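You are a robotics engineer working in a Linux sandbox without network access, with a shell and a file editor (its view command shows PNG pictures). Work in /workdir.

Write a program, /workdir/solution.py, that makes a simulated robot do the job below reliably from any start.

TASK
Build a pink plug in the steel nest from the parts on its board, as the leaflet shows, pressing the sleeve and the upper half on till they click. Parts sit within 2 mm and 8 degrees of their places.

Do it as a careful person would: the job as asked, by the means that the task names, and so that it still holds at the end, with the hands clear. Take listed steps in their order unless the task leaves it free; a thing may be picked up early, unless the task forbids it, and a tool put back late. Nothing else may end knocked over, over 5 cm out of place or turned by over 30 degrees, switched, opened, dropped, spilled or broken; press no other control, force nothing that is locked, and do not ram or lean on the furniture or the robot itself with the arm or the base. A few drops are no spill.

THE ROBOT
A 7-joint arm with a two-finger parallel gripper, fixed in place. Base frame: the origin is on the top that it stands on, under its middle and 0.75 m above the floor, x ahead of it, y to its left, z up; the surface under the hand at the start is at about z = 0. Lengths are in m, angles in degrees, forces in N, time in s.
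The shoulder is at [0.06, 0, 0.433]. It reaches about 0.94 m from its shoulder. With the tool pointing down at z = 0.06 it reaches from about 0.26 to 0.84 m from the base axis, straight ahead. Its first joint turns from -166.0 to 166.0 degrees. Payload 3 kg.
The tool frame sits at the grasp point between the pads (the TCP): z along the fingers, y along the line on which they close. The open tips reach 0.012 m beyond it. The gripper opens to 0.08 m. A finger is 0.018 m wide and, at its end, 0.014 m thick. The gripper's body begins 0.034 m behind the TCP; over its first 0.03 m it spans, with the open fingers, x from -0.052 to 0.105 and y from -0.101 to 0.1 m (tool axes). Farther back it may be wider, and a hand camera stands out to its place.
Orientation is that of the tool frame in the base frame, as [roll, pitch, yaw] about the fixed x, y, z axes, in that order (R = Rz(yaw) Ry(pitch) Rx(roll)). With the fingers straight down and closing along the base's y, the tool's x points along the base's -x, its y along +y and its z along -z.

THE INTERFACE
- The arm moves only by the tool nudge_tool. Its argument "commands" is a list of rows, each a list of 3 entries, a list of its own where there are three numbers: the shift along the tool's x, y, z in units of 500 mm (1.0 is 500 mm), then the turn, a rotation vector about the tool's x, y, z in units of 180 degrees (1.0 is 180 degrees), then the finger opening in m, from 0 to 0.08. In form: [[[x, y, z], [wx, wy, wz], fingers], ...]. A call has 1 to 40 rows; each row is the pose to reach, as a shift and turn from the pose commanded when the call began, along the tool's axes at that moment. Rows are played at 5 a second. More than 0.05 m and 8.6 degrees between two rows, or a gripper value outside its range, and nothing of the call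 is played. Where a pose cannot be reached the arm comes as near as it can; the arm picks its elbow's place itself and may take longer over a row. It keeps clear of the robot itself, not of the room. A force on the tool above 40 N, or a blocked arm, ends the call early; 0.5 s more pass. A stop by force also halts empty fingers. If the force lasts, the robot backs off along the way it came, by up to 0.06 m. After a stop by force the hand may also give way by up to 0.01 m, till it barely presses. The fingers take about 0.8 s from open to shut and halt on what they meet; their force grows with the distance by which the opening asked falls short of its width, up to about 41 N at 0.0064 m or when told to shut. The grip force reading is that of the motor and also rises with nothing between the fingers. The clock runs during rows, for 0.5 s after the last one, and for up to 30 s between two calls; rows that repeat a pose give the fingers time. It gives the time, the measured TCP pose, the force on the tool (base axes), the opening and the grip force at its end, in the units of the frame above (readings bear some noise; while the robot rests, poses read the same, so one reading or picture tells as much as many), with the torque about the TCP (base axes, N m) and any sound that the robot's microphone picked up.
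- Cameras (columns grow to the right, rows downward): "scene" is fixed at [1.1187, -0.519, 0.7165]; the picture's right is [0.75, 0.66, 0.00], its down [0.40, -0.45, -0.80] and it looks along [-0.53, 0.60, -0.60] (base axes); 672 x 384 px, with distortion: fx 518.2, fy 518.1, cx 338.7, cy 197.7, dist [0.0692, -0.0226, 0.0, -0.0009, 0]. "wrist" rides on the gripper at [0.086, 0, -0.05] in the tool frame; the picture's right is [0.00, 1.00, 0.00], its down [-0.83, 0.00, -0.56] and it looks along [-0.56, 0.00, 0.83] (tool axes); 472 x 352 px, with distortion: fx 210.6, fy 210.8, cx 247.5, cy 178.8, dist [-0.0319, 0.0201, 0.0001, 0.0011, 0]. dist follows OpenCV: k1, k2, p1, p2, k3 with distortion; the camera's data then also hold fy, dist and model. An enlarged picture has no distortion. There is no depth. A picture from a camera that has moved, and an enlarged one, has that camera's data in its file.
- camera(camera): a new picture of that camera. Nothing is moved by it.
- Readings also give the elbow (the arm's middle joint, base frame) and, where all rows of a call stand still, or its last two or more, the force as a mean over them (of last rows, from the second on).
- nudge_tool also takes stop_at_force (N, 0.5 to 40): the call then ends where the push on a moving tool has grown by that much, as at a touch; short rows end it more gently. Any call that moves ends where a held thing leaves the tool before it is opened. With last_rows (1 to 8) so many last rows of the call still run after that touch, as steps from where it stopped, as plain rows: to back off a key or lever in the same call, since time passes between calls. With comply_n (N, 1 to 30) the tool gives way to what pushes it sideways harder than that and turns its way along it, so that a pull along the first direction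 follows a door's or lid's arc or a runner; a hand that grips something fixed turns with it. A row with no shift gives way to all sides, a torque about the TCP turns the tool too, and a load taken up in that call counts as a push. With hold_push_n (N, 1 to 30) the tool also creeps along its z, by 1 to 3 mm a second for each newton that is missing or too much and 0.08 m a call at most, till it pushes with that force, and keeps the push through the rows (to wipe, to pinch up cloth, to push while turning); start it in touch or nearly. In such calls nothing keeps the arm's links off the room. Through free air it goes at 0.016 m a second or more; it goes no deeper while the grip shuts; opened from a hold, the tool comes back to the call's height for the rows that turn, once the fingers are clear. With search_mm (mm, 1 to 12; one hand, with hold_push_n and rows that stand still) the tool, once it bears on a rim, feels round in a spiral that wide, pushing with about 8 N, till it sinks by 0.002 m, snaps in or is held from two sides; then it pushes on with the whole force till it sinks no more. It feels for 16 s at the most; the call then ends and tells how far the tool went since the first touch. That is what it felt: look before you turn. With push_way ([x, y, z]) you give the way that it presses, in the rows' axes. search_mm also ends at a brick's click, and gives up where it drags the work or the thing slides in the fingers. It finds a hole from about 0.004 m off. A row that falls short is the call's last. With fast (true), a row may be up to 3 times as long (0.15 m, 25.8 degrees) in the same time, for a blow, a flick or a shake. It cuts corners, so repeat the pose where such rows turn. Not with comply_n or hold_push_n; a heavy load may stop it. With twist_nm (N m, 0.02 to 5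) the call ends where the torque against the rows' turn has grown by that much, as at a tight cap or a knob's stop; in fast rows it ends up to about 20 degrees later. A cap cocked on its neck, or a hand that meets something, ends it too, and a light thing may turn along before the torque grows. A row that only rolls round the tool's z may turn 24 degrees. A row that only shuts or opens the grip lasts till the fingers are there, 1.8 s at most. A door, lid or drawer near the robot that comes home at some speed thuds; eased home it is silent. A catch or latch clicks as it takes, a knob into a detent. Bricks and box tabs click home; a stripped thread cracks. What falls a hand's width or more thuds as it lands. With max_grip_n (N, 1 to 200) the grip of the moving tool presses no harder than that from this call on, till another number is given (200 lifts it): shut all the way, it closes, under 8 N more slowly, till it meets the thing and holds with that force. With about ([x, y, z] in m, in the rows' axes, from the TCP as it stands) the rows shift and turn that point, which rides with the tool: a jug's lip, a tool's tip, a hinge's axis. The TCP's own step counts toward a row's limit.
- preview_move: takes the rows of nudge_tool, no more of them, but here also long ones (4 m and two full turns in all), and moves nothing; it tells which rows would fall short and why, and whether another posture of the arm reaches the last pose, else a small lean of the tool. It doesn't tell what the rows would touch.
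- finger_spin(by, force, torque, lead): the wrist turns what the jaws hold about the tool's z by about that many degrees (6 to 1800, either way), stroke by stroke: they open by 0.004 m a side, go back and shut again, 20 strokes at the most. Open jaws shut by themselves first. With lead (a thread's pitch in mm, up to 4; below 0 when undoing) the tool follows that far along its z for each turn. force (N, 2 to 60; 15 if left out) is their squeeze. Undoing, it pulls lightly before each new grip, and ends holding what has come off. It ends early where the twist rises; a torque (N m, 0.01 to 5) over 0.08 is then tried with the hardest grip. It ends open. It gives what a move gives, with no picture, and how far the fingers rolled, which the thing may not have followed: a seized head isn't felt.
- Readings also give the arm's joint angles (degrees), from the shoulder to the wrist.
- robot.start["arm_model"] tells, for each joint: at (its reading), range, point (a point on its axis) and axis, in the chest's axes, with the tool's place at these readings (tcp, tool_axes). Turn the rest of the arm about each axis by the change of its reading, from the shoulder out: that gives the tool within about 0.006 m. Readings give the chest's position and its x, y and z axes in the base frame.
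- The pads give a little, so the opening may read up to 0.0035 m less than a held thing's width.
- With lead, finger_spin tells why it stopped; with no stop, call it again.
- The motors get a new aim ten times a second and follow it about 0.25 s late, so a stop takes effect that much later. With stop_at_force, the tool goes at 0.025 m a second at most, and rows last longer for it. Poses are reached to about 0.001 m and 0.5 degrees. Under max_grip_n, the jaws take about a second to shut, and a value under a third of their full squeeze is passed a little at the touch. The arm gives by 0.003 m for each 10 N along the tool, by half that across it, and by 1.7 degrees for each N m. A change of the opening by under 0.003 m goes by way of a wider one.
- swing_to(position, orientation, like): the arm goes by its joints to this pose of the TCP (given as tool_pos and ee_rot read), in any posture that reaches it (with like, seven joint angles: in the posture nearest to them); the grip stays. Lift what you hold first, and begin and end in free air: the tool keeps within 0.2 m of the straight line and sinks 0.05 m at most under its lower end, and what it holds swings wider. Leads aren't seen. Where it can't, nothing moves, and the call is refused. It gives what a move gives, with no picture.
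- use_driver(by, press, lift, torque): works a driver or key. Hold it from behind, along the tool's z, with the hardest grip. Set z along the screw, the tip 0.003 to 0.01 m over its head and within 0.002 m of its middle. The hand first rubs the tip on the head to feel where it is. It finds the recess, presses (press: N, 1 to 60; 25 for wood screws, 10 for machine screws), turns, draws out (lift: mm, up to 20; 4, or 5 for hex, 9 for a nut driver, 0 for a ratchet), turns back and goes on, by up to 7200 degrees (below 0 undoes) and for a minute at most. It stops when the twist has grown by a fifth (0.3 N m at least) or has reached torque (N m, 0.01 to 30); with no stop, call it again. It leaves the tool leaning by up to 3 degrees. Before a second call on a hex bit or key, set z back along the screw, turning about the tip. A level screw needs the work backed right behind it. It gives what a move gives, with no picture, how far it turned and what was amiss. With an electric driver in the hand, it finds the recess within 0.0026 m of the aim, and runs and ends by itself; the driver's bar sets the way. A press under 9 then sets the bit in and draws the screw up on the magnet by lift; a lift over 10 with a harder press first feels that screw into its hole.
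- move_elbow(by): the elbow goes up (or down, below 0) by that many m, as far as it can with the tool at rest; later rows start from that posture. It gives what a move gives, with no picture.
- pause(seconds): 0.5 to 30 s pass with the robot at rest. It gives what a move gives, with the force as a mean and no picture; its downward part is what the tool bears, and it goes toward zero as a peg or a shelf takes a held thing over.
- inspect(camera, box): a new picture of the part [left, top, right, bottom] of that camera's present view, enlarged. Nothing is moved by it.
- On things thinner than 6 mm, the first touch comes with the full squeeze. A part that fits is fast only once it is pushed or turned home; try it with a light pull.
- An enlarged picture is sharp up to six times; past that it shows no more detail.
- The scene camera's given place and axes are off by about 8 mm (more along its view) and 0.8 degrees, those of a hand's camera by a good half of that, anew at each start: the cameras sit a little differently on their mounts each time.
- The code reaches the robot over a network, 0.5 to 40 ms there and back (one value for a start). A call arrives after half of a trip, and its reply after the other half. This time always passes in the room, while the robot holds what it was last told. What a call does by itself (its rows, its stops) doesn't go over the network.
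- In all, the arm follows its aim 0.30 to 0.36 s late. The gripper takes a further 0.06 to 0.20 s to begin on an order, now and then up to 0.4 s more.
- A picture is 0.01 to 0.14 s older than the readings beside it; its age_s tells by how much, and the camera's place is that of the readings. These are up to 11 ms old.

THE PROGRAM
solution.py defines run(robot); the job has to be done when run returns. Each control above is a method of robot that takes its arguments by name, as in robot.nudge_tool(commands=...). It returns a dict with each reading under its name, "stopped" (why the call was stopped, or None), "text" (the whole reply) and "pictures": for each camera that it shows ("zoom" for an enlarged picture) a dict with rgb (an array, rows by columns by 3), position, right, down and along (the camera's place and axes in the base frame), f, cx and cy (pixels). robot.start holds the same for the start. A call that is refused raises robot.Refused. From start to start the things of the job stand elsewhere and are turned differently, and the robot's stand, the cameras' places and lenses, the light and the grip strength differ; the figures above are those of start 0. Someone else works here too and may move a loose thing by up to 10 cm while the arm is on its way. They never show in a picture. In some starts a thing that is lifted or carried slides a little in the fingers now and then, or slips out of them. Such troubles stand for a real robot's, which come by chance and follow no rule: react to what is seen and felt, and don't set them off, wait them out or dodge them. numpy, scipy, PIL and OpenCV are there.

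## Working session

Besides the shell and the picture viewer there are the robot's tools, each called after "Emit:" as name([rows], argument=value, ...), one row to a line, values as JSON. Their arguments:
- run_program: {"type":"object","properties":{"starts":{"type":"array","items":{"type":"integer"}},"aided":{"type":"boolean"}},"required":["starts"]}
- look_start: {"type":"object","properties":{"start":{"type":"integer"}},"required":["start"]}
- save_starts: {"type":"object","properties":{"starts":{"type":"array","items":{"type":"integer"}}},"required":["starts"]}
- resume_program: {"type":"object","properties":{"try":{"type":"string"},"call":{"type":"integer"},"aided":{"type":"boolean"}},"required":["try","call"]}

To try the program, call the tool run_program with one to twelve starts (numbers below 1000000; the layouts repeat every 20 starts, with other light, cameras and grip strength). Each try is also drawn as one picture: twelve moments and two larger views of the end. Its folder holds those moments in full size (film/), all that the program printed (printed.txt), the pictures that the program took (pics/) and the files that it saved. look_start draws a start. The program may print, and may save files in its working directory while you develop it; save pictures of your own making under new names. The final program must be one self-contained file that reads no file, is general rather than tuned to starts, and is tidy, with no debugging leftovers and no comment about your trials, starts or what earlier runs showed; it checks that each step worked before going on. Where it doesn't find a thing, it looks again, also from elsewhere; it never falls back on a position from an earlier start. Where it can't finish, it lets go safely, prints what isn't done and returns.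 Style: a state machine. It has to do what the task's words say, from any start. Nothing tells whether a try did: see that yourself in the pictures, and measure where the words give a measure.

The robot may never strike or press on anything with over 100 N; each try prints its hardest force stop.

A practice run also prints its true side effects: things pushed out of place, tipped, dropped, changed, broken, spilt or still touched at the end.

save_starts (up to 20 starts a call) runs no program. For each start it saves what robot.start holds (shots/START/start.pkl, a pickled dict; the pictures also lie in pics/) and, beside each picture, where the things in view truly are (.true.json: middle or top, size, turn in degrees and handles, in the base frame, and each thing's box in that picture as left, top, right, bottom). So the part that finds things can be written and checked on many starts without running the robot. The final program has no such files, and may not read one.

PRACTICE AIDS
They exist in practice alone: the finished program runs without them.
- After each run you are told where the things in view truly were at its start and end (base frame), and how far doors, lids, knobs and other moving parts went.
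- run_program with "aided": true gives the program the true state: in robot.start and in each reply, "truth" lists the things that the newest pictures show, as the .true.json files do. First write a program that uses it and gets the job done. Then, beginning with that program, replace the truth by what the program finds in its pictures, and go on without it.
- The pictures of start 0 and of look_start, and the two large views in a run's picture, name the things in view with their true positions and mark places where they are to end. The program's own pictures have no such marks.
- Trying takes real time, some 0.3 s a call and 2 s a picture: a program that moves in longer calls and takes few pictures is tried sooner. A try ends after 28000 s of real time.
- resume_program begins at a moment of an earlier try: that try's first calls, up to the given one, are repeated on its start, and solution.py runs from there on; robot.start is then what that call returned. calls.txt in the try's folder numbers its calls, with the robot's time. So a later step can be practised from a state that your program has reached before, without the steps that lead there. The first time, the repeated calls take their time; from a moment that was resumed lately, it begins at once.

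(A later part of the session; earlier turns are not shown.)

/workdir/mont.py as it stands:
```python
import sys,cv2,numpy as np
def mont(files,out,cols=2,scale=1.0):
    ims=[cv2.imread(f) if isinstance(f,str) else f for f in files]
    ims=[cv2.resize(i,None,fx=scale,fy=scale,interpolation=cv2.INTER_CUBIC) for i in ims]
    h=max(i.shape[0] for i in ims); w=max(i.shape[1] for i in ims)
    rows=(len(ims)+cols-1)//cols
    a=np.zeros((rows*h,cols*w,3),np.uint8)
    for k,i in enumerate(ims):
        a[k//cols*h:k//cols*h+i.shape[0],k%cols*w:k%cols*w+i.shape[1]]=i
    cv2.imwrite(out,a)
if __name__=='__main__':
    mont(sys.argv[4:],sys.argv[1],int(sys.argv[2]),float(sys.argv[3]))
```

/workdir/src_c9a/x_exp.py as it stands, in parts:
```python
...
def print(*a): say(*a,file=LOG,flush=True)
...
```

Emit:
run_program(starts=[0], aided=true)

```text
start 0: the program ran to its end; ended at 627 s after 443 calls; force stops 0; side effects: pk sleeve is still touched; picture: runs/051_start0/film.png
truly, at the start (base frame, m): lower plug half middle [0.345, 0.044, 0.023], turned 0.0 degrees; terminal pin middle [0.556, 0.036, 0.024], turned 0.0 degrees; terminal pin middle [0.598, 0.036, 0.024], turned 0.0 degrees; cord sleeve middle [0.575, 0.105, 0.024], turned 0.0 degrees; upper plug half middle [0.345, 0.109, 0.023], turned 0.0 degrees; steel plug nest middle [0.46, 0.07, 0.027], turned 0.0 degrees; plug work board middle [0.46, 0.07, 0.011], turned 0.0 degrees
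truly, at the end (base frame, m): lower plug half middle [0.461, 0.069, 0.036], turned 0.0 degrees; terminal pin middle [0.569, 0.036, 0.014], turned 180.0 degrees; terminal pin middle [0.598, 0.036, 0.024], turned 0.0 degrees; cord sleeve middle [0.461, 0.04, 0.039], turned 0.0 degrees; steel plug nest middle [0.461, 0.07, 0.027], turned 0.0 degrees; plug work board middle [0.46, 0.07, 0.011], turned 0.0 degrees; plug pin middle [0.484, 0.386, 0.002], turned -122.0 degrees; plug pin middle [0.468, 0.396, 0.002], turned 81.0 degrees; yellow screwdriver middle [0.395, 0.404, 0.008], turned 4.0 degrees; plug leaflet middle [0.856, 0.171, 0.133], turned -1.0 degrees
TRUTH [0.543, 0.07, 0.014] -178.0 96
TRUTH [0.541, 0.07, 0.014] -175.0 175
TRUTH [0.46, 0.04, 0.046] -179.0 173
try False 0.03 [-0.23 -0.48  2.89]
try False -0.07 [-0.05 -0.42  2.45]
try False 0.13 [-0.08 -0.96  2.67]
pressed False [-2.06 -1.45 13.63] -0.66
TRUTH [0.46, 0.041, 0.038] -179.0 173
TRUTH [0.577, 0.066, 0.014] -28.0 39
TRUTH [0.461, 0.04, 0.046] -142.0 90
try False -0.28 [-0.21 -0.08  2.74]
try False -0.38 [-0.29 -0.24  2.38]
try False -0.48 [-0.85 -0.01  2.92]
pressed False [-3.08 -0.25 13.54] -0.87
TRUTH [0.461, 0.04, 0.038] 170.0 90
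TRUTH [0.545, 0.071, 0.014] 4.0 4
TRUTH [0.461, 0.04, 0.046] 0.0 4
try True 0.28 [ 0.  -0.7  2. ]
TRUTH [0.461, 0.04, 0.039] 0.0 2
```

```bash
cd /workdir && grep -n "^[a-z_]* \[\|TRUTH\|held \|see .* slv\|examine" runs/051_start0/log.txt | cut -c1-150 | sed -n 10,80p; ls runs/051_start0/pics | wc -l
```

```text
24:check [lower half] call 42 t 53.7 cpu 5 [  8  33   0 148  -6  -1 -76]
30:approach [sleeve] call 44 t 53.7 cpu 5 [  8  33   0 148  -6  -1 -76]
32:    see 11 slv [115.35  34.73  14.78   0.01   0.    -0.06] 0.94
33:grasp [sleeve] call 47 t 59.1 cpu 6 [ 26  41 -11 125  28  16  -9]
35:    see 12 slv [115.19  34.41  14.94   0.03   0.     0.14] 0.94
41:    see 13 slv [79.88 -0.71 10.05  0.66  0.55 -0.04] 0.72
43:!! TRUTH [0.543, 0.07, 0.014] -178.0 96
44:    see 14 slv [75.74 -0.93  9.11  0.63  0.73  4.42] 0.6
45:!! TRUTH [0.541, 0.07, 0.014] -175.0 175
46:search [sleeve] call 90 t 128.1 cpu 6 [ -3  44  16 142  25 -29 -22]
49:    examine [81.  2.  3.] -> [80.88 -0.07  4.72  0.18  6.89  5.38] tilt 7 453 0.92
50:review [sleeve] call 106 t 141.7 cpu 11 [ 20  34  -4 132   9  14   9]
53:grasp [sleeve] call 109 t 147.8 cpu 11 [ 12  32   0 148   9   0   2]
55:    see 18 slv [80.65 -0.16  4.97  0.42  7.39  4.66] 0.92
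58:carry [sleeve] call 120 t 172.1 cpu 12 [   0   38   -1  134  -56   -3 -130]
59:    held 19 [ 0.05 -0.04 -0.12  0.17 -0.17 -0.65] 0.94 bite -2.36 gap 22.7 vs seat 
61:align [sleeve] call 124 t 174.1 cpu 12 [  36   44  -34  152  -37  -34 -132]
62:    held 21 [ 0.27  0.01 -0.51  1.04 -0.07  0.61] 0.92 bite -3.08 gap 22.7 vs seat [ 0.44  0.22  6.68  0.86 -0.02  0.72]
65:    held 23 [-0.08  0.02 -0.12  0.44 -0.02 -0.28] 0.94 bite -3.23 gap 22.7 vs seat [-0.65  0.42  7.41  0.53  0.08 -0.21]
68:    held 25 [-0.06  0.03 -0.08 -0.03 -0.06 -0.01] 0.93 bite -3.28 gap 22.7 vs seat [-0.07  0.19  6.88 -0.15  0.1  -0.25]
71:    held 27 [-0.02  0.   -0.05 -0.06 -0.08 -0.03] 0.93 bite -3.31 gap 22.7 vs seat [-0.18 -0.32  6.79  0.01 -0.29  0.09]
73:!! TRUTH [0.46, 0.04, 0.046] -179.0 173
91:!! TRUTH [0.46, 0.041, 0.038] -179.0 173
95:    see 29 slv [84.5   0.15  5.45  1.15 -0.12 -0.03] 0.95
99:!! TRUTH [0.577, 0.066, 0.014] -28.0 39
100:search [sleeve] call 177 t 258.4 cpu 13 [  0  44  16 140  30 -28 -21]
103:    examine [114.  -8.   3.] -> [116.44  -3.98   4.9   14.64  36.91 -28.15] tilt 39 467 0.92
104:review [sleeve] call 193 t 272.0 cpu 18 [ 21  36  -6 127  14  17   3]
107:grasp [sleeve] call 196 t 278.5 cpu 18 [ 13  33   0 148  16   0  -3]
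109:drag [sleeve] call 196 t 278.5 cpu 18 [ 13  33   0 148  16   0  -3]
114:search [sleeve] call 206 t 301.7 cpu 19 [ 14  38  -4 133  13  10  -2]
116:    examine [110.  -7.   3.] -> [112.57  -3.68   4.88  23.03  86.07 -22.47] tilt 88 468 0.92
117:review [sleeve] call 221 t 313.0 cpu 24 [ 21  36  -6 127  12  17   5]
120:grasp [sleeve] call 224 t 319.3 cpu 24 [ 13  32   0 148  14   0  -1]
122:drag [sleeve] call 224 t 319.3 cpu 24 [ 13  32   0 148  14   0  -1]
127:search [sleeve] call 233 t 342.1 cpu 25 [ 15  38  -4 132  12  10   1]
129:    examine [99.  7.  3.] -> [ 98.33   5.99   4.63  24.38  86.52 -24.05] tilt 89 450 0.9
130:review [sleeve] call 248 t 353.2 cpu 30 [ 21  36  -5 128  10  17   8]
133:grasp [sleeve] call 251 t 359.5 cpu 30 [ 12  32   0 148  12   0   0]
135:drag [sleeve] call 251 t 359.5 cpu 30 [ 12  32   0 148  12   0   0]
140:search [sleeve] call 261 t 383.8 cpu 32 [ 17  37  -3 133  10  10   4]
142:    examine [91. 16.  3.] -> [ 91.34  14.26   4.73  -0.05  -0.08 -32.27] tilt 0 457 0.91
143:review [sleeve] call 276 t 395.3 cpu 36 [ 22  35  -4 129   9  16  10]
146:grasp [sleeve] call 279 t 401.6 cpu 37 [ 11  33   1 148  10  -1   2]
148:drag [sleeve] call 279 t 401.6 cpu 37 [ 11  33   1 148  10  -1   2]
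153:search [sleeve] call 289 t 425.1 cpu 39 [ 13  36  -2 135   8   8   3]
155:    examine [86.  9.  3.] -> [ 86.64   9.81   4.92  -0.07  -1.11 -29.93] tilt 1 447 0.89
156:review [sleeve] call 304 t 436.6 cpu 43 [ 21  35  -4 130   8  15  10]
159:grasp [sleeve] call 307 t 443.0 cpu 44 [ 10  32   1 148   8   0   3]
161:    see 45 slv [ 86.42   9.63   4.82  -0.01  -0.65 -29.67] 0.9
163:carry [sleeve] call 318 t 463.0 cpu 44 [ 27  38 -11 136  21   0  28]
164:    held 46 [-0.2  -0.02  0.02  0.06  0.55 -0.04] 0.93 bite -1.97 gap 22.5 vs seat 
166:align [sleeve] call 322 t 466.1 cpu 44 [  6  33   2 153   8 -15   0]
167:    held 48 [ 0.04 -0.01  0.01 -0.19  0.21 -0.37] 0.93 bite -2.02 gap 22.5 vs seat [ 0.15 -0.03  6.78 -0.11  0.34 -0.2 ]
169:!! TRUTH [0.461, 0.04, 0.046] -142.0 90
188:!! TRUTH [0.461, 0.04, 0.038] 170.0 90
191:    see 50 slv [80.79  0.16  8.75  0.3  -0.39  2.87] 0.68
193:!! TRUTH [0.545, 0.071, 0.014] 4.0 4
194:search [sleeve] call 360 t 525.8 cpu 45 [ 10  42   1 142   8 -27   0]
196:    examine [85.  2.  3.] -> [84.82  0.61  4.95 -2.91 84.7   4.02] tilt 85 468 0.94
197:review [sleeve] call 375 t 538.0 cpu 49 [ 20  35  -4 131   9  15   8]
200:grasp [sleeve] call 378 t 544.1 cpu 50 [ 12  32   0 148  10   0   2]
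202:    see 54 slv [84.89  0.69  5.14  0.61 -4.81  4.68] 0.98
203:carry [sleeve] call 387 t 562.2 cpu 50 [ 10  37   0 136   7   2  -2]
204:    held 55 [-0.14 -0.   -0.12 -0.3   0.24 -0.15] 0.91 bite 3.44 gap 23.0 vs seat 
205:set_down [sleeve] call 388 t 562.2 cpu 50 [ 10  37   0 136   7   2  -2]
207:search [sleeve] call 396 t 574.7 cpu 51 [ 15  40  -3 127   8  14   5]
209:    examine [114.  35.  13.] -> [114.74  34.06  14.95   0.46  85.36   0.49] tilt 85 388 0.87
210:review [sleeve] call 411 t 585.8 cpu 56 [ 21  37  -3 125   7  18  12]
213:grasp [sleeve] call 414 t 592.6 cpu 56 [ 11  33   0 148   7  -1   4]
215:    see 59 slv [114.88  34.    15.     0.53  -4.37   0.24] 0.96
202
```

```bash
cd /workdir && grep -n "inspect" runs/051_start0/calls.txt | awk '{print $1}' | tr '\n' ' ' | cut -c1-900; ls runs/051_start0/pics | grep png | tr '\n' ' ' | cut -c1-2000
```

```text
4:4 5:5 8:8 9:9 11:11 12:12 15:15 18:18 21:21 25:25 32:32 35:35 37:37 43:43 44:44 47:47 51:51 66:66 79:79 93:93 96:96 100:100 103:103 106:106 109:109 113:113 121:121 124:124 126:126 131:131 136:136 141:141 165:165 180:180 183:183 187:187 190:190 193:193 196:196 209:209 212:212 215:215 218:218 221:221 224:224 236:236 239:239 242:242 245:245 248:248 251:251 264:264 267:267 270:270 273:273 276:276 279:279 292:292 295:295 298:298 301:301 304:304 307:307 311:311 319:319 322:322 324:324 349:349 363:363 366:366 369:369 372:372 375:375 378:378 382:382 388:388 399:399 402:402 405:405 408:408 411:411 414:414 418:418 426:426 429:429 431:431 436:436 440:440 
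000_scene.png 000_wrist.png 003_wrist.png 004_zoom.png 005_zoom.png 009_zoom.png 010_zoom.png 012_zoom.png 013_zoom.png 017_zoom.png 021_zoom.png 024_zoom.png 029_zoom.png 037_zoom.png 041_zoom.png 043_zoom.png 051_zoom.png 052_zoom.png 056_zoom.png 060_zoom.png 079_zoom.png 095_wrist.png 096_zoom.png 110_wrist.png 113_zoom.png 116_zoom.png 121_zoom.png 124_zoom.png 127_zoom.png 131_zoom.png 136_zoom.png 145_zoom.png 148_zoom.png 150_zoom.png 156_zoom.png 162_zoom.png 167_zoom.png 168_wrist.png 183_wrist.png 194_zoom.png 208_wrist.png 211_zoom.png 214_zoom.png 219_zoom.png 222_zoom.png 225_zoom.png 228_zoom.png 243_zoom.png 246_zoom.png 249_zoom.png 252_zoom.png 255_zoom.png 259_zoom.png 272_zoom.png 275_zoom.png 278_zoom.png 281_zoom.png 284_zoom.png 288_zoom.png 302_zoom.png 305_zoom.png 308_zoom.png 311_zoom.png 314_zoom.png 318_zoom.png 332_zoom.png 335_zoom.png 338_zoom.png 341_zoom.png 344_zoom.png 347_zoom.png 352_zoom.png 360_zoom.png 363_zoom.png 365_zoom.png 366_wrist.png 382_wrist.png 392_zoom.png 403_wrist.png 407_zoom.png 410_zoom.png 413_zoom.png 416_zoom.png 419_zoom.png 422_zoom.png 426_zoom.png 433_zoom.png 444_zoom.png 447_zoom.png 450_zoom.png 453_zoom.png 456_zoom.png 460_zoom.png 464_zoom.png 472_zoom.png 475_zoom.png 477_zoom.png 482_zoom.png 487_zoom.png 488_wrist.png 490_wrist.png 
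```

```bash
cd /workdir/runs/051_start0/pics && python3 ../../../mont.py /workdir/v.png 4 0.9 060_zoom.png 482_zoom.png 167_zoom.png 365_zoom.png 121_zoom.png 124_zoom.png 127_zoom.png 136_zoom.png 410_zoom.png 413_zoom.png 416_zoom.png 426_zoom.png; python3 -c "
import cv2; print(cv2.imread('/workdir/v.png').shape, cv2.imread('060_zoom.png').shape)"
```

```text
(948, 1700, 3) (351, 472, 3)
```

View /workdir/v.png

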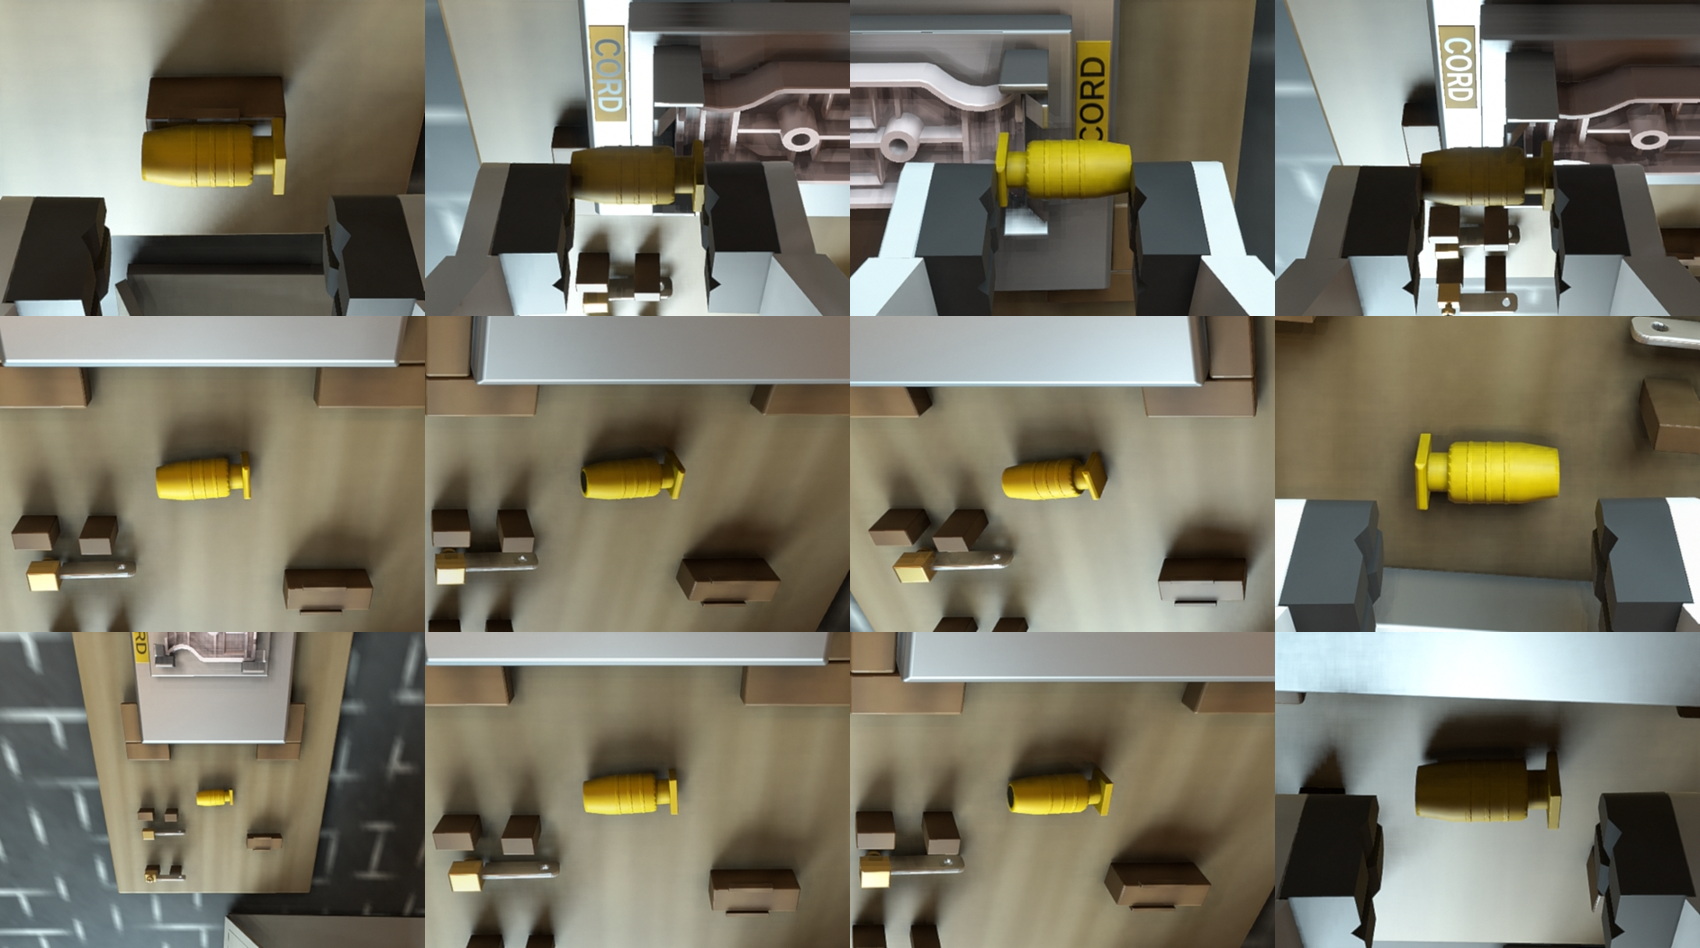

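```bash
cd /workdir && grep -v "^    see\|settle\|held " runs/048_start211/log.txt | cut -c1-200 | awk '/preview/{n++; if(n%8!=1) next} {print}' | head -60
```

```text
survey [lower half] call 0 t 0 cpu 1 [-23   1  -1 140   0  39 -24]
    nest? [ 270. -240.    9.    0.    0.  -45.] [ 270.04 -242.56    4.29    0.02    0.    -44.32] 0.87
    nest? [ 270.04 -242.56    4.29    0.02    0.    -44.32] [ 270.13 -244.39    0.84    0.05   -0.09  -44.45] 0.88
calibrate [lower half] call 9 t 6.2 cpu 1 [-39 -28 -12 168  -9  40   2]
    mount [ 3.19  1.25 -5.39 -0.03 -0.25  0.3 ] nest [ 269.89 -240.56    9.13    0.02   -0.03  -44.7 ]
approach [lower half] call 18 t 19.4 cpu 3 [-43  24  -7 164 -20  -8 -74]
      preview row 2, 3, 4, 5, 6, 7 (row 2: the arm would meet the robot's body; short by 0.029 m and 2.0 degrees; another po
    grasp 6.4 axis [0. 1. 0.] 42.7 direct True open 52.7 [-112.69  -26.4    27.01  -15.72   -0.   -179.31]
      SHORT call 23 row 12 (row 12: the arm would meet the robot's body; short by 0.004 m and 3.0 degrees) [0.1925, -0.1891, 0.0693] [-34.2, 35.4, -25.8, 172.0, -32.5, -28.4, -143.9]
      call 24 26.2 F [0.6, 0.5, 1.1] z 0.0692 gap 0.0526 None stopped in row 2: the arm was blocked (arm near the robot's 
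      call 25 27.5 F [0.2, 1.1, 0.0] z 0.0686 gap 0.0526 None stopped in row 3: the arm was blocked (arm near the robot's 
      SHORT call 25 row 3 (row 3: the arm would meet the robot's body; short by 0.004 m and 3.0 degrees) [0.1899, -0.1879, 0.0686] [-38.7, 34.4, -20.8, 173.0, -25.9, -27.9, -152.9]
      SHORT call 26 row 2 (row 2: the arm would meet the robot's body; short by 0.007 m and 5.0 degrees) [0.1863, -0.1861, 0.0682] [-38.2, 35.2, -21.8, 173.2, -26.8, -29.0, -155.1]
!! lower half, approach: the arm fell short
recover [lower half] call 26 t 28.6 cpu 4 [ -38   35  -22  173  -27  -29 -155]
      SHORT call 27 row 2 (row 2: the arm would meet the robot's body; short by 0.003 m and 0.0 degrees) [0.1861, -0.1865, 0.0723] [-38.1, 33.9, -22.2, 173.7, -27.1, -28.1, -155.2]
      SHORT call 28 row 1 (row 1: the arm would meet the robot's body; short by 0.004 m and 0.0 degrees) [0.1862, -0.1866, 0.0723] [-38.1, 33.9, -22.2, 173.7, -27.1, -28.1, -155.2]
      SHORT call 29 row 1 (row 1: the arm would meet the robot's body; short by 0.004 m and 0.0 degrees) [0.1862, -0.1866, 0.0723] [-38.1, 33.9, -22.2, 173.7, -27.1, -28.1, -155.2]
      SHORT call 30 row 1 (row 1: the arm would meet the robot's body; short by 0.004 m and 0.0 degrees) [0.1862, -0.1866, 0.0723] [-38.1, 33.9, -22.2, 173.7, -27.1, -28.1, -155.2]
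      SHORT call 31 row 1 (row 1: the arm would meet the robot's body; short by 0.004 m and 0.0 degrees) [0.1862, -0.1866, 0.0723] [-38.1, 33.9, -22.2, 173.7, -27.1, -28.1, -155.2]
      SHORT call 32 row 1 (row 1: the arm would meet the robot's body; short by 0.004 m and 0.0 degrees) [0.1862, -0.1866, 0.0723] [-38.1, 33.9, -22.2, 173.7, -27.1, -28.1, -155.2]
      ELBOW [ -38.   34.  -22.  174.  -27.  -28. -155.] [ -38.   34.  -22.  174.  -27.  -28. -155.] [0. 0. 0.]
approach [lower half] call 34 t 36.5 cpu 4 [ -38   34  -22  174  -27  -28 -155]
      preview row 3, 4, 5, 6, 7 (row 3: the arm would meet the robot's body; short by 0.02 m and 78.0 degrees; no clear post
      preview row 3, 4, 5, 6, 7, 8, 9, 10 (row 3: the arm would meet the robot's body; short by 0.01 m and 128.0 degrees; an
      preview row 3, 4, 5, 6, 7, 8 (row 3: the arm would meet the robot's body; short by 0.009 m and 83.0 degrees; another p
      preview row 3, 4, 5, 6, 7 (row 3: the arm would meet the robot's body; short by 0.02 m and 78.0 degrees; no clear post
    no grasp
search [lower half] call 70 t 36.5 cpu 17 [ -38   34  -22  174  -27  -28 -155]
      SHORT call 72 row 2 (row 2: the arm would meet the robot's body; short by 0.0 m and 0.0 degrees) [0.1862, -0.1866, 0.0722] [-38.1, 33.9, -22.2, 173.7, -27.1, -28.1, -155.2]
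      SHORT call 73 row 1 (row 1: the arm would meet the robot's body; short by 0.0 m and 0.0 degrees) [0.1862, -0.1866, 0.0723] [-38.1, 33.9, -22.2, 173.7, -27.1, -28.1, -155.2]
      preview row 3, 4 (row 3: joint 4 at its end (1 is at the shoulder); short by 0.006 m and 0.0 degrees; another posture 
      ELBOW [-47.  26.  17. 160.  56.  -8. -44.] [-46.  24.   9. 164.  24.  -9. -17.] [ 0.1 -0.2  0.2]
      ELBOW [-88.  33.  37. 175.  42. -29. -49.] [-92.  36.  42. 174.  48. -32. -55.] [-0.3  0.1 -0.2]
      ELBOW [-70.  40.  48. 166.  65. -32. -46.] [-52.  29.  31. 171.  43. -21. -21.] [-0.1  0.2 -0.1]
    examine: known part
      ELBOW [-41.  25.   4. 157.  40.  -3. -33.] [-41.  25.   4. 157.  40.  -3. -33.] [-0.1  0.1  0. ]
      ELBOW [-68.  25.  17. 167.  33. -13. -40.] [-68.  25.  17. 167.  33. -13. -40.] [ 0.1 -0.1  0. ]
      ELBOW [-48.  26.  24. 166.  45. -15. -26.] [-40.  24.  11. 169.  21. -14.  -5.] [-0.2  0.1 -0.1]
    examine [-49.  19.  17.] -> [ -29.4    28.48   14.73 -129.8   119.16   10.28] tilt 172 -205 0.22
    examine [-53.   5.   3.] -> [-48.47  29.61  -8.16   7.7   98.43  40.65] tilt 96 -310 0.09
    examine [-49. -19.  18.] -> [-40.09 -29.89  15.42  87.76 -88.19  51.41] tilt 117 -154 0.27
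      SHORT call 127 row 4 (row 4: joint 4 at its end (1 is at the shoulder); short by 0.01 m and 0.0 degrees) [0.2359, -0.1809, 0.1462] [-45.2, 6.3, 15.4, 174.9, 55.0, -1.8, -40.3]
      SHORT call 128 row 1 (row 1: joint 4 at its end (1 is at the shoulder); short by 0.006 m and 0.0 degrees) [0.2359, -0.1808, 0.146] [-45.2, 6.3, 15.3, 174.9, 54.8, -1.8, -40.1]
      SHORT call 129 row 1 (row 1: joint 4 at its end (1 is at the shoulder); short by 0.006 m and 0.0 degrees) [0.2359, -0.1809, 0.146] [-45.2, 6.3, 15.3, 174.9, 54.8, -1.8, -40.1]
      SHORT call 130 row 5 (row 5: joint 4 at its end (1 is at the shoulder); short by 0.007 m and 0.0 degrees) [0.2241, -0.1799, 0.1667] [68.2, 43.6, -82.9, 173.7, 90.8, 43.5, -58.4]
      SHORT call 131 row 1 (row 1: joint 4 at its end (1 is at the shoulder); short by 0.006 m and 0.0 degrees) [0.224, -0.1813, 0.1676] [68.2, 43.6, -83.2, 173.7, 90.4, 43.6, -58.4]
      SHORT call 132 row 1 (row 1: joint 4 at its end (1 is at the shoulder); short by 0.005 m and 0.0 degrees) [0.2229, -0.181, 0.1677] [68.2, 43.8, -83.1, 173.7, 89.8, 43.6, -57.8]
!! lower half, search: the arm fell short
recover [lower half] call 132 t 180.1 cpu 87 [ 68  44 -83 174  90  44 -58]
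      SHORT call 133 row 1 (row 1: joint 4 at its end (1 is at the shoulder); short by 0.001 m and 0.0 degrees) [0.2242, -0.1821, 0.1704] [68.8, 43.9, -84.2, 173.7, 88.8, 43.8, -57.2]
      SHORT call 134 row 1 (row 1: joint 4 at its end (1 is at the shoulder); short by 0.004 m and 0.0 degrees) [0.2245, -0.183, 0.1713] [68.9, 44.0, -84.5, 173.6, 88.4, 44.0, -57.2]
      SHORT call 135 row 1 (row 1: joint 4 at its end (1 is at the shoulder); short by 0.004 m and 0.0 degrees) [0.2241, -0.1831, 0.1724] [69.2, 44.1, -84.9, 173.7, 88.1, 44.1, -57.0]
      SHORT call 136 row 1 (row 1: joint 4 at its end (1 is at the shoulder); short by 0.005 m and 0.0 degrees) [0.2242, -0.183, 0.1724] [69.7, 47.8, -84.3, 173.7, 89.6, 47.7, -57.0]
      SHORT call 137 row 1 (row 1: joint 4 at its end (1 is at the shoulder); short by 0.004 m and 0.0 degrees) [0.2252, -0.1832, 0.1725] [69.8, 48.7, -84.1, 173.6, 89.9, 48.5, -56.9]
      SHORT call 138 row 1 (row 1: joint 4 at its end (1 is at the shoulder); short by 0.004 m and 0.0 degrees) [0.2253, -0.183, 0.1735] [70.3, 50.7, -84.1, 173.7, 90.3, 50.5, -56.8]
      ELBOW [ 70.  51. -84. 174.  90.  50. -57.] [ 70.  45. -85. 174.  88.  45. -57.] [-0.1 -0.1  0. ]
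approach [lower half] call 140 t 187.9 cpu 87 [ 70  45 -85 174  88  45 -57]
    grasp 6.7 axis [0. 1. 0.] 42.7 direct True open 52.7 [-110.46  -26.4    26.41   -0.     20.02    0.  ]
grasp [lower half] call 147 t 193.7 cpu 89 [ 33  59 -52 160  90  54 -65]
```

```bash
cd /workdir && ls runs | grep -E "start(11|31|51|71|91|211)$"; grep -v "^    see\|settle\|held " runs/042_start71/log.txt | cut -c1-200 | awk '/preview/{n++; if(n%8!=1) next} {print}' | head -24
```

```text
005_start11
020_start11
023_start11
024_start31
026_start51
032_start51
033_start51
038_start51
039_start51
039_start71
039_start91
040_start71
042_start51
042_start71
043_start71
044_start71
044_start91
048_start211
survey [lower half] call 0 t 0 cpu 1
    nest? [ 262. -236.    9.    0.    0.  -45.] [ 261.87 -238.71   10.95    0.01    0.03  -45.32] 0.73
    nest? [ 261.87 -238.71   10.95    0.01    0.03  -45.32] [ 261.92 -236.81   10.79   -0.02   -0.03  -45.46] 0.74
calibrate [lower half] call 9 t 6.2 cpu 1
    mount [ 1.35  2.68 15.34 -0.02  0.43 -0.18] nest [ 269.54 -240.05    8.85    0.1     0.01  -45.09]
approach [lower half] call 18 t 19.3 cpu 3
      preview row 2, 3, 4, 5, 6, 7 (row 2: the arm would meet the robot's body; short by 0.039 m and 0.0 degrees; another po
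      preview row 4, 5, 6, 7, 8, 9, 10 (row 4: the arm would meet the robot's body; short by 0.011 m and 15.0 degrees; anoth
    grasp 6.4 axis [0. 1. 0.] 42.7 direct True open 52.7 [-112.71  -26.4    27.01  -15.62   -0.   -179.32]
grasp [lower half] call 33 t 24.5 cpu 3
      preview row 3, 4, 5, 6, 7, 8, 9, 10 (row 3: the arm would meet the robot's body; short by 0.001 m and 65.0 degrees; an
      preview row 3, 4, 5, 6, 7, 8, 9 (row 3: the arm would meet the robot's body; short by 0.003 m and 17.0 degrees; anothe
    grasp 6.4 axis [0. 1. 0.] 42.7 direct True open 52.7 [-112.33  -26.86   27.2   -15.61   -0.19 -179.24]
carry [lower half] call 56 t 38.5 cpu 3
align [lower half] call 60 t 41.0 cpu 4
insert [lower half] call 62 t 42.5 cpu 4
      call 63 46.3 F [-0.3, 0.0, 0.6] z 0.0585 gap 0.0423 None stopped in row 15: the force on the tool changed by as much 
      call 64 47.6 F [-0.15, 0.85, 3.08] z 0.0584 gap 0.0423 None 
    goes_in True h 10.34 pred 8.42 8.35 [-0.57  0.42 10.33 -0.1   0.18 -0.01] [-0.15  0.85  3.08] False
    let go at [ 0.03 -1.13 32.16 -0.17  0.25  0.11] vs seat [-0.57  0.42 10.33 -0.1   0.18 -0.01] [-0.15  0.85  3.08] False
      call 65 49.3 F [0.76, 1.01, 2.93] z 0.0584 gap 0.0484 None 
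check [lower half] call 67 t 52.2 cpu 4
    follow [-0.86 -1.48 22.   -0.   -0.   -0.4 ]
approach [first pin] call 69 t 52.2 cpu 5
```

```bash
cd /workdir && cat t30.py | head -30; ls shots | tr '\n' ' '; grep -v "^    see\|settle\|held \|preview\|SHORT" runs/048_start211/log.txt | cut -c1-170 | sed -n 28,120p
```

```text
import pickle,time,re,glob
exec(open('solution.py').read())
s=pickle.load(open('shots/55/start.pkl','rb'))
J=Joints(s)
np.set_printoptions(suppress=True,precision=1,linewidth=200)
T=J.tool_at(np.array([12.2, 35.5, 8.0, 164.1, 17.1, -32.8, 6.1])); print(T[:3,3],rotvec_of(T@FLIP),heading(T))
T=J.tool_at(np.array([37.1, 37.9, -16.2, 165.0, -0.6, -33.0, -123.4])); print(T[:3,3],rotvec_of(T@FLIP),heading(T))
nest=flat(460,70,9)
for v in ([-88.16,-9.56,14.33,-0.39,-20,-5.32],[-86.48,-9.8,13.96,-0.16,-9.99,-5.28],[-89.44,-9.55,13.92,-45.24,2.02,168.92],[-87.93,-9.7,14.25,-30.35,0.77,172.08],[-86.55,-6.21,13.56,0.52,-0.01,-4.77],[-37.56,13.55,38.02,0.9,-29.97,4.02],[-37.56,13.55,38.02,0.9,-19.97,4.02]):
    T=nest@pose(v[:3],v[3:])@FLIP
    t=time.time(); print(v,J.reach(T),J.reach(raised(T,40)),J.reach(strained(raised(T,-3),1)),round(time.time()-t,2))
# all direct grasps of earlier runs
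seen=set()
for d in sorted(glob.glob('runs/04[2-4]_start*'))+sorted(glob.glob('runs/03[5-9]_start*')):
    try: L=open(d+'/log.txt').read()
    except: continue
    m=re.search(r'mount \[.*\] nest \[(.*)\]',L)
    if not m: continue
    v=[float(x) for x in m[1].split()]; N=pose(v[:3],v[3:]); key=(round(v[0]/20),round(v[1]/20))
    if key in seen: continue
    seen.add(key); print(d,v)
    for m in re.finditer(r'grasp ([\d.]+) axis (\[.*?\]) ([\d.]+) direct (\w+) open [\d.]+ \[(.*)\]',L):
        v=[float(x) for x in m[5].split()]; T=N@pose(v[:3],v[3:])@FLIP
        r=(J.reach(T),J.reach(strained(raised(T,-3),1)),J.reach(strained(raised(T,40),1)))
        if not all(r): print('   ',m[1],m[3],m[4],v,r)
0 1 10 100 101 102 103 104 105 106 107 108 109 11 110 111 112 113 114 115 116 117 118 119 12 120 121 122 123 124 125 126 127 128 129 13 130 131 132 133 134 135 136 137 138 139 14 15 16 17 18 19 2 3 4 40 41 42 43 44 45 46 47 48 49 5 50 51 52 53 54 55 56 57 58 59 6 60 61 62 63 64 65 66 67 68 69 7 70 71 72 73 74 75 76 77 78 79 8 80 81 82 83 84 85 86 87 88 89 9 90 91 92 93 94 95 96 97 98 99       ELBOW [ 70.  51. -84. 174.  90.  50. -57.] [ 70.  45. -85. 174.  88.  45. -57.] [-0.1 -0.1  0. ]
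approach [lower half] call 140 t 187.9 cpu 87 [ 70  45 -85 174  88  45 -57]
    grasp 6.7 axis [0. 1. 0.] 42.7 direct True open 52.7 [-110.46  -26.4    26.41   -0.     20.02    0.  ]
grasp [lower half] call 147 t 193.7 cpu 89 [ 33  59 -52 160  90  54 -65]
    grasp 6.7 axis [0. 1. 0.] 42.7 direct True open 52.7 [-110.67  -25.17   26.74    0.01   20.02   -0.  ]
      ELBOW [ 33.  58. -52. 160.  89.  53. -65.] [-28.  28. -13. 166.  44.  11. -40.] [-0.1  0.1  0.3]
carry [lower half] call 162 t 211.6 cpu 92 [-28  28 -13 166  44  11 -40]
align [lower half] call 166 t 214.1 cpu 92 [-17  31 -22 149  33  25 -27]
insert [lower half] call 168 t 215.6 cpu 93 [-18  32 -22 149  33  25 -28]
      call 169 218.6 F [0.6, 0.2, 0.5] z 0.0592 gap 0.0428 None stopped in row 11: the force on the tool changed by as much 
      call 170 219.9 F [-0.74, 0.66, 2.94] z 0.0591 gap 0.0428 None 
    goes_in True h 12.0 pred 10.16 10.16 [-0.18 -0.28 12.   -0.16 -0.13  0.16] [-0.74  0.66  2.94] False
    let go at [-0.35 -1.16 33.86 -0.15 -0.09  0.16] vs seat [-0.18 -0.28 12.   -0.16 -0.13  0.16] [-0.74  0.66  2.94] False
      call 171 221.4 F [-0.18, 0.3, 3.37] z 0.059 gap 0.0486 None 
      ELBOW [-17.  32. -22. 149.  33.  25. -28.] [-25.  30. -17. 150.  24.  23. -21.] [0.1 0.1 0. ]
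check [lower half] call 174 t 225.6 cpu 93 [-25  30 -17 150  24  23 -21]
    follow [-0.44 -1.4  22.   -0.   -0.   -0.33]
review [first pin] call 176 t 225.6 cpu 93 [-25  30 -17 150  24  23 -21]
      ELBOW [-57.  32.  15. 159.  37. -13. -36.] [-57.  32.  15. 159.  37. -13. -36.] [ 0.1 -0.1  0.1]
approach [first pin] call 180 t 229.8 cpu 94 [-57  32  15 159  37 -13 -36]
    grasp 0.2 axis [0. 1. 0.] 29.0 direct True open 39.0 [ 96.   -34.7   26.77   0.    -0.     0.  ]
grasp [first pin] call 183 t 232.6 cpu 94 [-44  34  -2 144  34   3 -35]
    grasp 0.2 axis [0. 1. 0.] 29.0 direct True open 39.0 [ 95.51 -34.53  26.66   0.     0.01   0.18]
      ELBOW [-42.  33.  -4. 144.  34.   4. -35.] [-42.  33.  -4. 144.  34.   4. -35.] [ 0.   0.  -0.1]
DROP first pin 0.62 40 [ 96. -34.  69.]
carry [first pin] call 198 t 254.1 cpu 94 [-41  31  -5 145  33   5 -34]
!! first pin, carry: the fingers do not hold it
recover [first pin] call 199 t 254.1 cpu 94 [-41  31  -5 145  33   5 -34]
      ELBOW [-39.  29.  -7. 146.  33.   6. -33.] [-39.  29.  -7. 146.  33.   6. -33.] [0. 0. 0.]
approach [first pin] call 202 t 257.9 cpu 94 [-39  29  -7 146  33   6 -33]
search [first pin] call 202 t 257.9 cpu 94 [-39  29  -7 146  33   6 -33]
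      ELBOW [-38.  30. -10. 142.  35.   9. -36.] [-38.  30. -10. 142.  35.   9. -36.] [0.  0.  0.1]
      ELBOW [-43.  30. -10. 143.  34.   9. -40.] [-43.  30. -10. 143.  34.   9. -40.] [ 0.1  0.1 -0.1]
      ELBOW [-31.  29.  -8. 145.  36.   7. -29.] [-31.  29.  -8. 145.  36.   7. -29.] [-0.1 -0.1  0.1]
    examine [ 95. -46.  14.] -> [ 95.85 -34.97   9.16   0.53   1.73   0.22] tilt 2 470 0.85
review [first pin] call 220 t 272.1 cpu 100 [-31  29  -8 145  36   7 -29]
      ELBOW [-56.  32.  15. 159.  40. -12. -38.] [-56.  32.  15. 159.  40. -12. -38.] [ 0.1 -0.1  0.1]
grasp [first pin] call 224 t 280.9 cpu 101 [-56  32  15 159  40 -12 -38]
    grasp 0.3 axis [0. 1. 0.] 29.0 direct True open 39.0 [ 96.36 -34.92  25.92   0.53   1.73   0.22]
      ELBOW [-40.  33.  -5. 144.  35.   5. -36.] [-40.  33.  -5. 144.  35.   5. -36.] [ 0.  -0.1  0. ]
carry [first pin] call 235 t 297.5 cpu 101 [-40  33  -5 144  35   5 -36]
align [first pin] call 239 t 299.8 cpu 101 [-48  30  12 158  42 -10 -34]
insert [first pin] call 255 t 316.7 cpu 102 [-49  33  12 157  41 -12 -34]
      call 256 319.2 F [-0.1, 0.2, 1.0] z 0.0527 gap 0.0281 None stopped in row 9: the force on the tool changed by as much a
      call 257 320.5 F [0.08, 0.14, 2.65] z 0.0525 gap 0.0281 None 
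    goes_in False h 2.09 pred 0.71 0.7 [-0.54  0.38  2.08 -0.31  0.12 -0.2 ] [0.08 0.14 2.65] False
      call 262 328.6 F [-0.8, -0.5, 2.0] z 0.0527 gap 0.0281 None stopped in row 10: the force on the tool changed by as much 
    goes_in False h 2.29 pred 0.71 0.7 [-0.26  0.95  2.29 -0.31  0.12 -0.2 ] [-0.8 -0.5  2. ] False
      call 267 336.8 F [-0.6, -1.1, 1.6] z 0.0526 gap 0.0281 None stopped in row 9: the force on the tool changed by as much a
    goes_in False h 2.19 pred 0.71 0.7 [-0.96 -0.05  2.18 -0.31  0.12 -0.2 ] [-0.6 -1.1  1.6] False
      call 271 343.4 F [-0.9, 1.0, 1.5] z 0.0523 gap 0.0281 None stopped in row 9: the force on the tool changed by as much a
      call 272 344.7 F [-0.13, 0.05, 2.85] z 0.0522 gap 0.0281 None 
    goes_in True h 1.79 pred 0.71 0.7 [-0.68 -0.33  1.78 -0.31  0.12 -0.2 ] [-0.13  0.05  2.85] False
    let go at [ 5.27 21.03 25.87 -0.47  0.26 -0.7 ] vs seat [-0.68 -0.33  1.78 -0.31  0.12 -0.2 ] [-0.13  0.05  2.85] False
      ELBOW [-47.  31.  11. 158.  41. -10. -33.] [-47.  31.  11. 158.  41. -10. -33.] [0. 0. 0.]
check [first pin] call 276 t 350.0 cpu 102 [-47  31  11 158  41 -10 -33]
    follow [ 0.21 -1.46 22.   -0.    0.    0.04]
review [second pin] call 278 t 350.0 cpu 103 [-47  31  11 158  41 -10 -33]
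      ELBOW [-56.  32.  14. 159.  37. -13. -35.] [-56.  32.  14. 159.  37. -13. -35.] [0.1 0.  0. ]
      ELBOW [-52.  32.  14. 158.  39. -12. -33.] [-52.  32.  14. 158.  39. -12. -33.] [-0.1 -0.1  0. ]
approach [second pin] call 286 t 356.2 cpu 104 [-52  32  14 158  39 -12 -33]
    grasp 1.8 axis [0. 1. 0.] 29.0 direct True open 39.0 [138.   -34.7   26.77   0.    -0.     0.  ]
grasp [second pin] call 289 t 358.9 cpu 104 [-39  36  -8 137  32   8 -32]
    grasp 1.8 axis [0. 1. 0.] 29.0 direct True open 39.0 [137.47 -34.77  26.65   0.     0.     0.3 ]
      ELBOW [-39.  35.  -8. 138.  32.   9. -32.] [-39.  35.  -8. 138.  32.   9. -32.] [ 0.   0.  -0.1]
carry [second pin] call 300 t 374.2 cpu 104 [-39  35  -8 138  32   9 -32]
align [second pin] call 304 t 376.9 cpu 104 [-52  31  15 160  38 -12 -32]
insert [second pin] call 318 t 393.6 cpu 105 [-53  34  15 159  37 -15 -31]
      call 319 396.4 F [0.1, 0.0, 1.3] z 0.0511 gap 0.0283 None stopped in row 11: the force on the tool changed by as much 
      call 320 397.7 F [-0.08, 0.75, 2.72] z 0.0511 gap 0.0281 None 
    goes_in True h 1.03 pred 0.92 0.91 [ 0.23  0.63  1.03  0.04 -0.06  0.04] [-0.08  0.75  2.72] False
    let go at [-5.86 22.02 25.04 -0.09  0.16  0.06] vs seat [ 0.23  0.63  1.03  0.04 -0.06  0.04] [-0.08  0.75  2.72] False
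      call 321 399.2 F [0.06, 0.76, 3.26] z 0.051 gap 0.0352 None 
      ELBOW [-52.  32.  15. 160.  37. -14. -30.] [-52.  32.  15. 160.  37. -14. -30.] [0. 0. 0.]
check [second pin] call 324 t 403.0 cpu 105 [-52  32  15 160  37 -14 -30]
    follow [ 0.21 -2.08 22.    0.    0.    0.03]
approach [sleeve] call 326 t 403.0 cpu 106 [-52  32  15 160  37 -14 -30]
    grasp 0.3 axis [0. 1. 0.] 23.0 direct True open 33.0 [115.   34.2  28.8   0.   -0.    0. ]
grasp [sleeve] call 329 t 406.1 cpu 106 [-31  34  -5 141  35   5 -26]
    grasp 0.3 axis [0. 1. 0.] 23.0 direct True open 33.0 [114.77  34.43  28.78   0.     0.    -0.24]
      ELBOW [-31.  33.  -6. 142.  35.   6. -25.] [-31.  33.  -6. 142.  35.   6. -25.] [-0.2  0.1 -0.2]
carry [sleeve] call 340 t 420.6 cpu 106 [-31  33  -6 142  35   6 -25]
align [sleeve] call 344 t 423.0 cpu 106 [-58  30  11 160  34 -11 -37]
insert [sleeve] call 348 t 426.2 cpu 107 [-60  33  13 159  34 -14 -36]
      call 349 429.6 F [0.5, 0.1, 0.7] z 0.0526 gap 0.0225 snap stopped in row 14: the force on the tool changed by as much 
    goes_in True h 0.39 pred 0.0 0.0 [-0.03 -0.2   0.39  0.69  0.1   0.36] [0.5 0.1 0.7] True
    let go at [ -0.22 -30.44  30.13   0.7    0.12  -0.03] vs seat [-0.03 -0.2   0.39  0.69  0.1   0.36] [0.5 0.1 0.7] True
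      ELBOW [-59.  32.  12. 159.  34. -13. -36.] [-59.  32.  12. 159.  34. -13. -36.] [ 0.   0.  -0.1]
check [sleeve] call 353 t 435.0 cpu 107 [-59  32  12 159  34 -13 -36]
    follow [ 0.33 -1.8  22.   -0.   -0.    0.06]
approach [upper half] call 355 t 435.0 cpu 107 [-59  32  12 159  34 -13 -36]
    no grasp
search [upper half] call 385 t 435.0 cpu 119 [-59  32  12 159  34 -13 -36]
```

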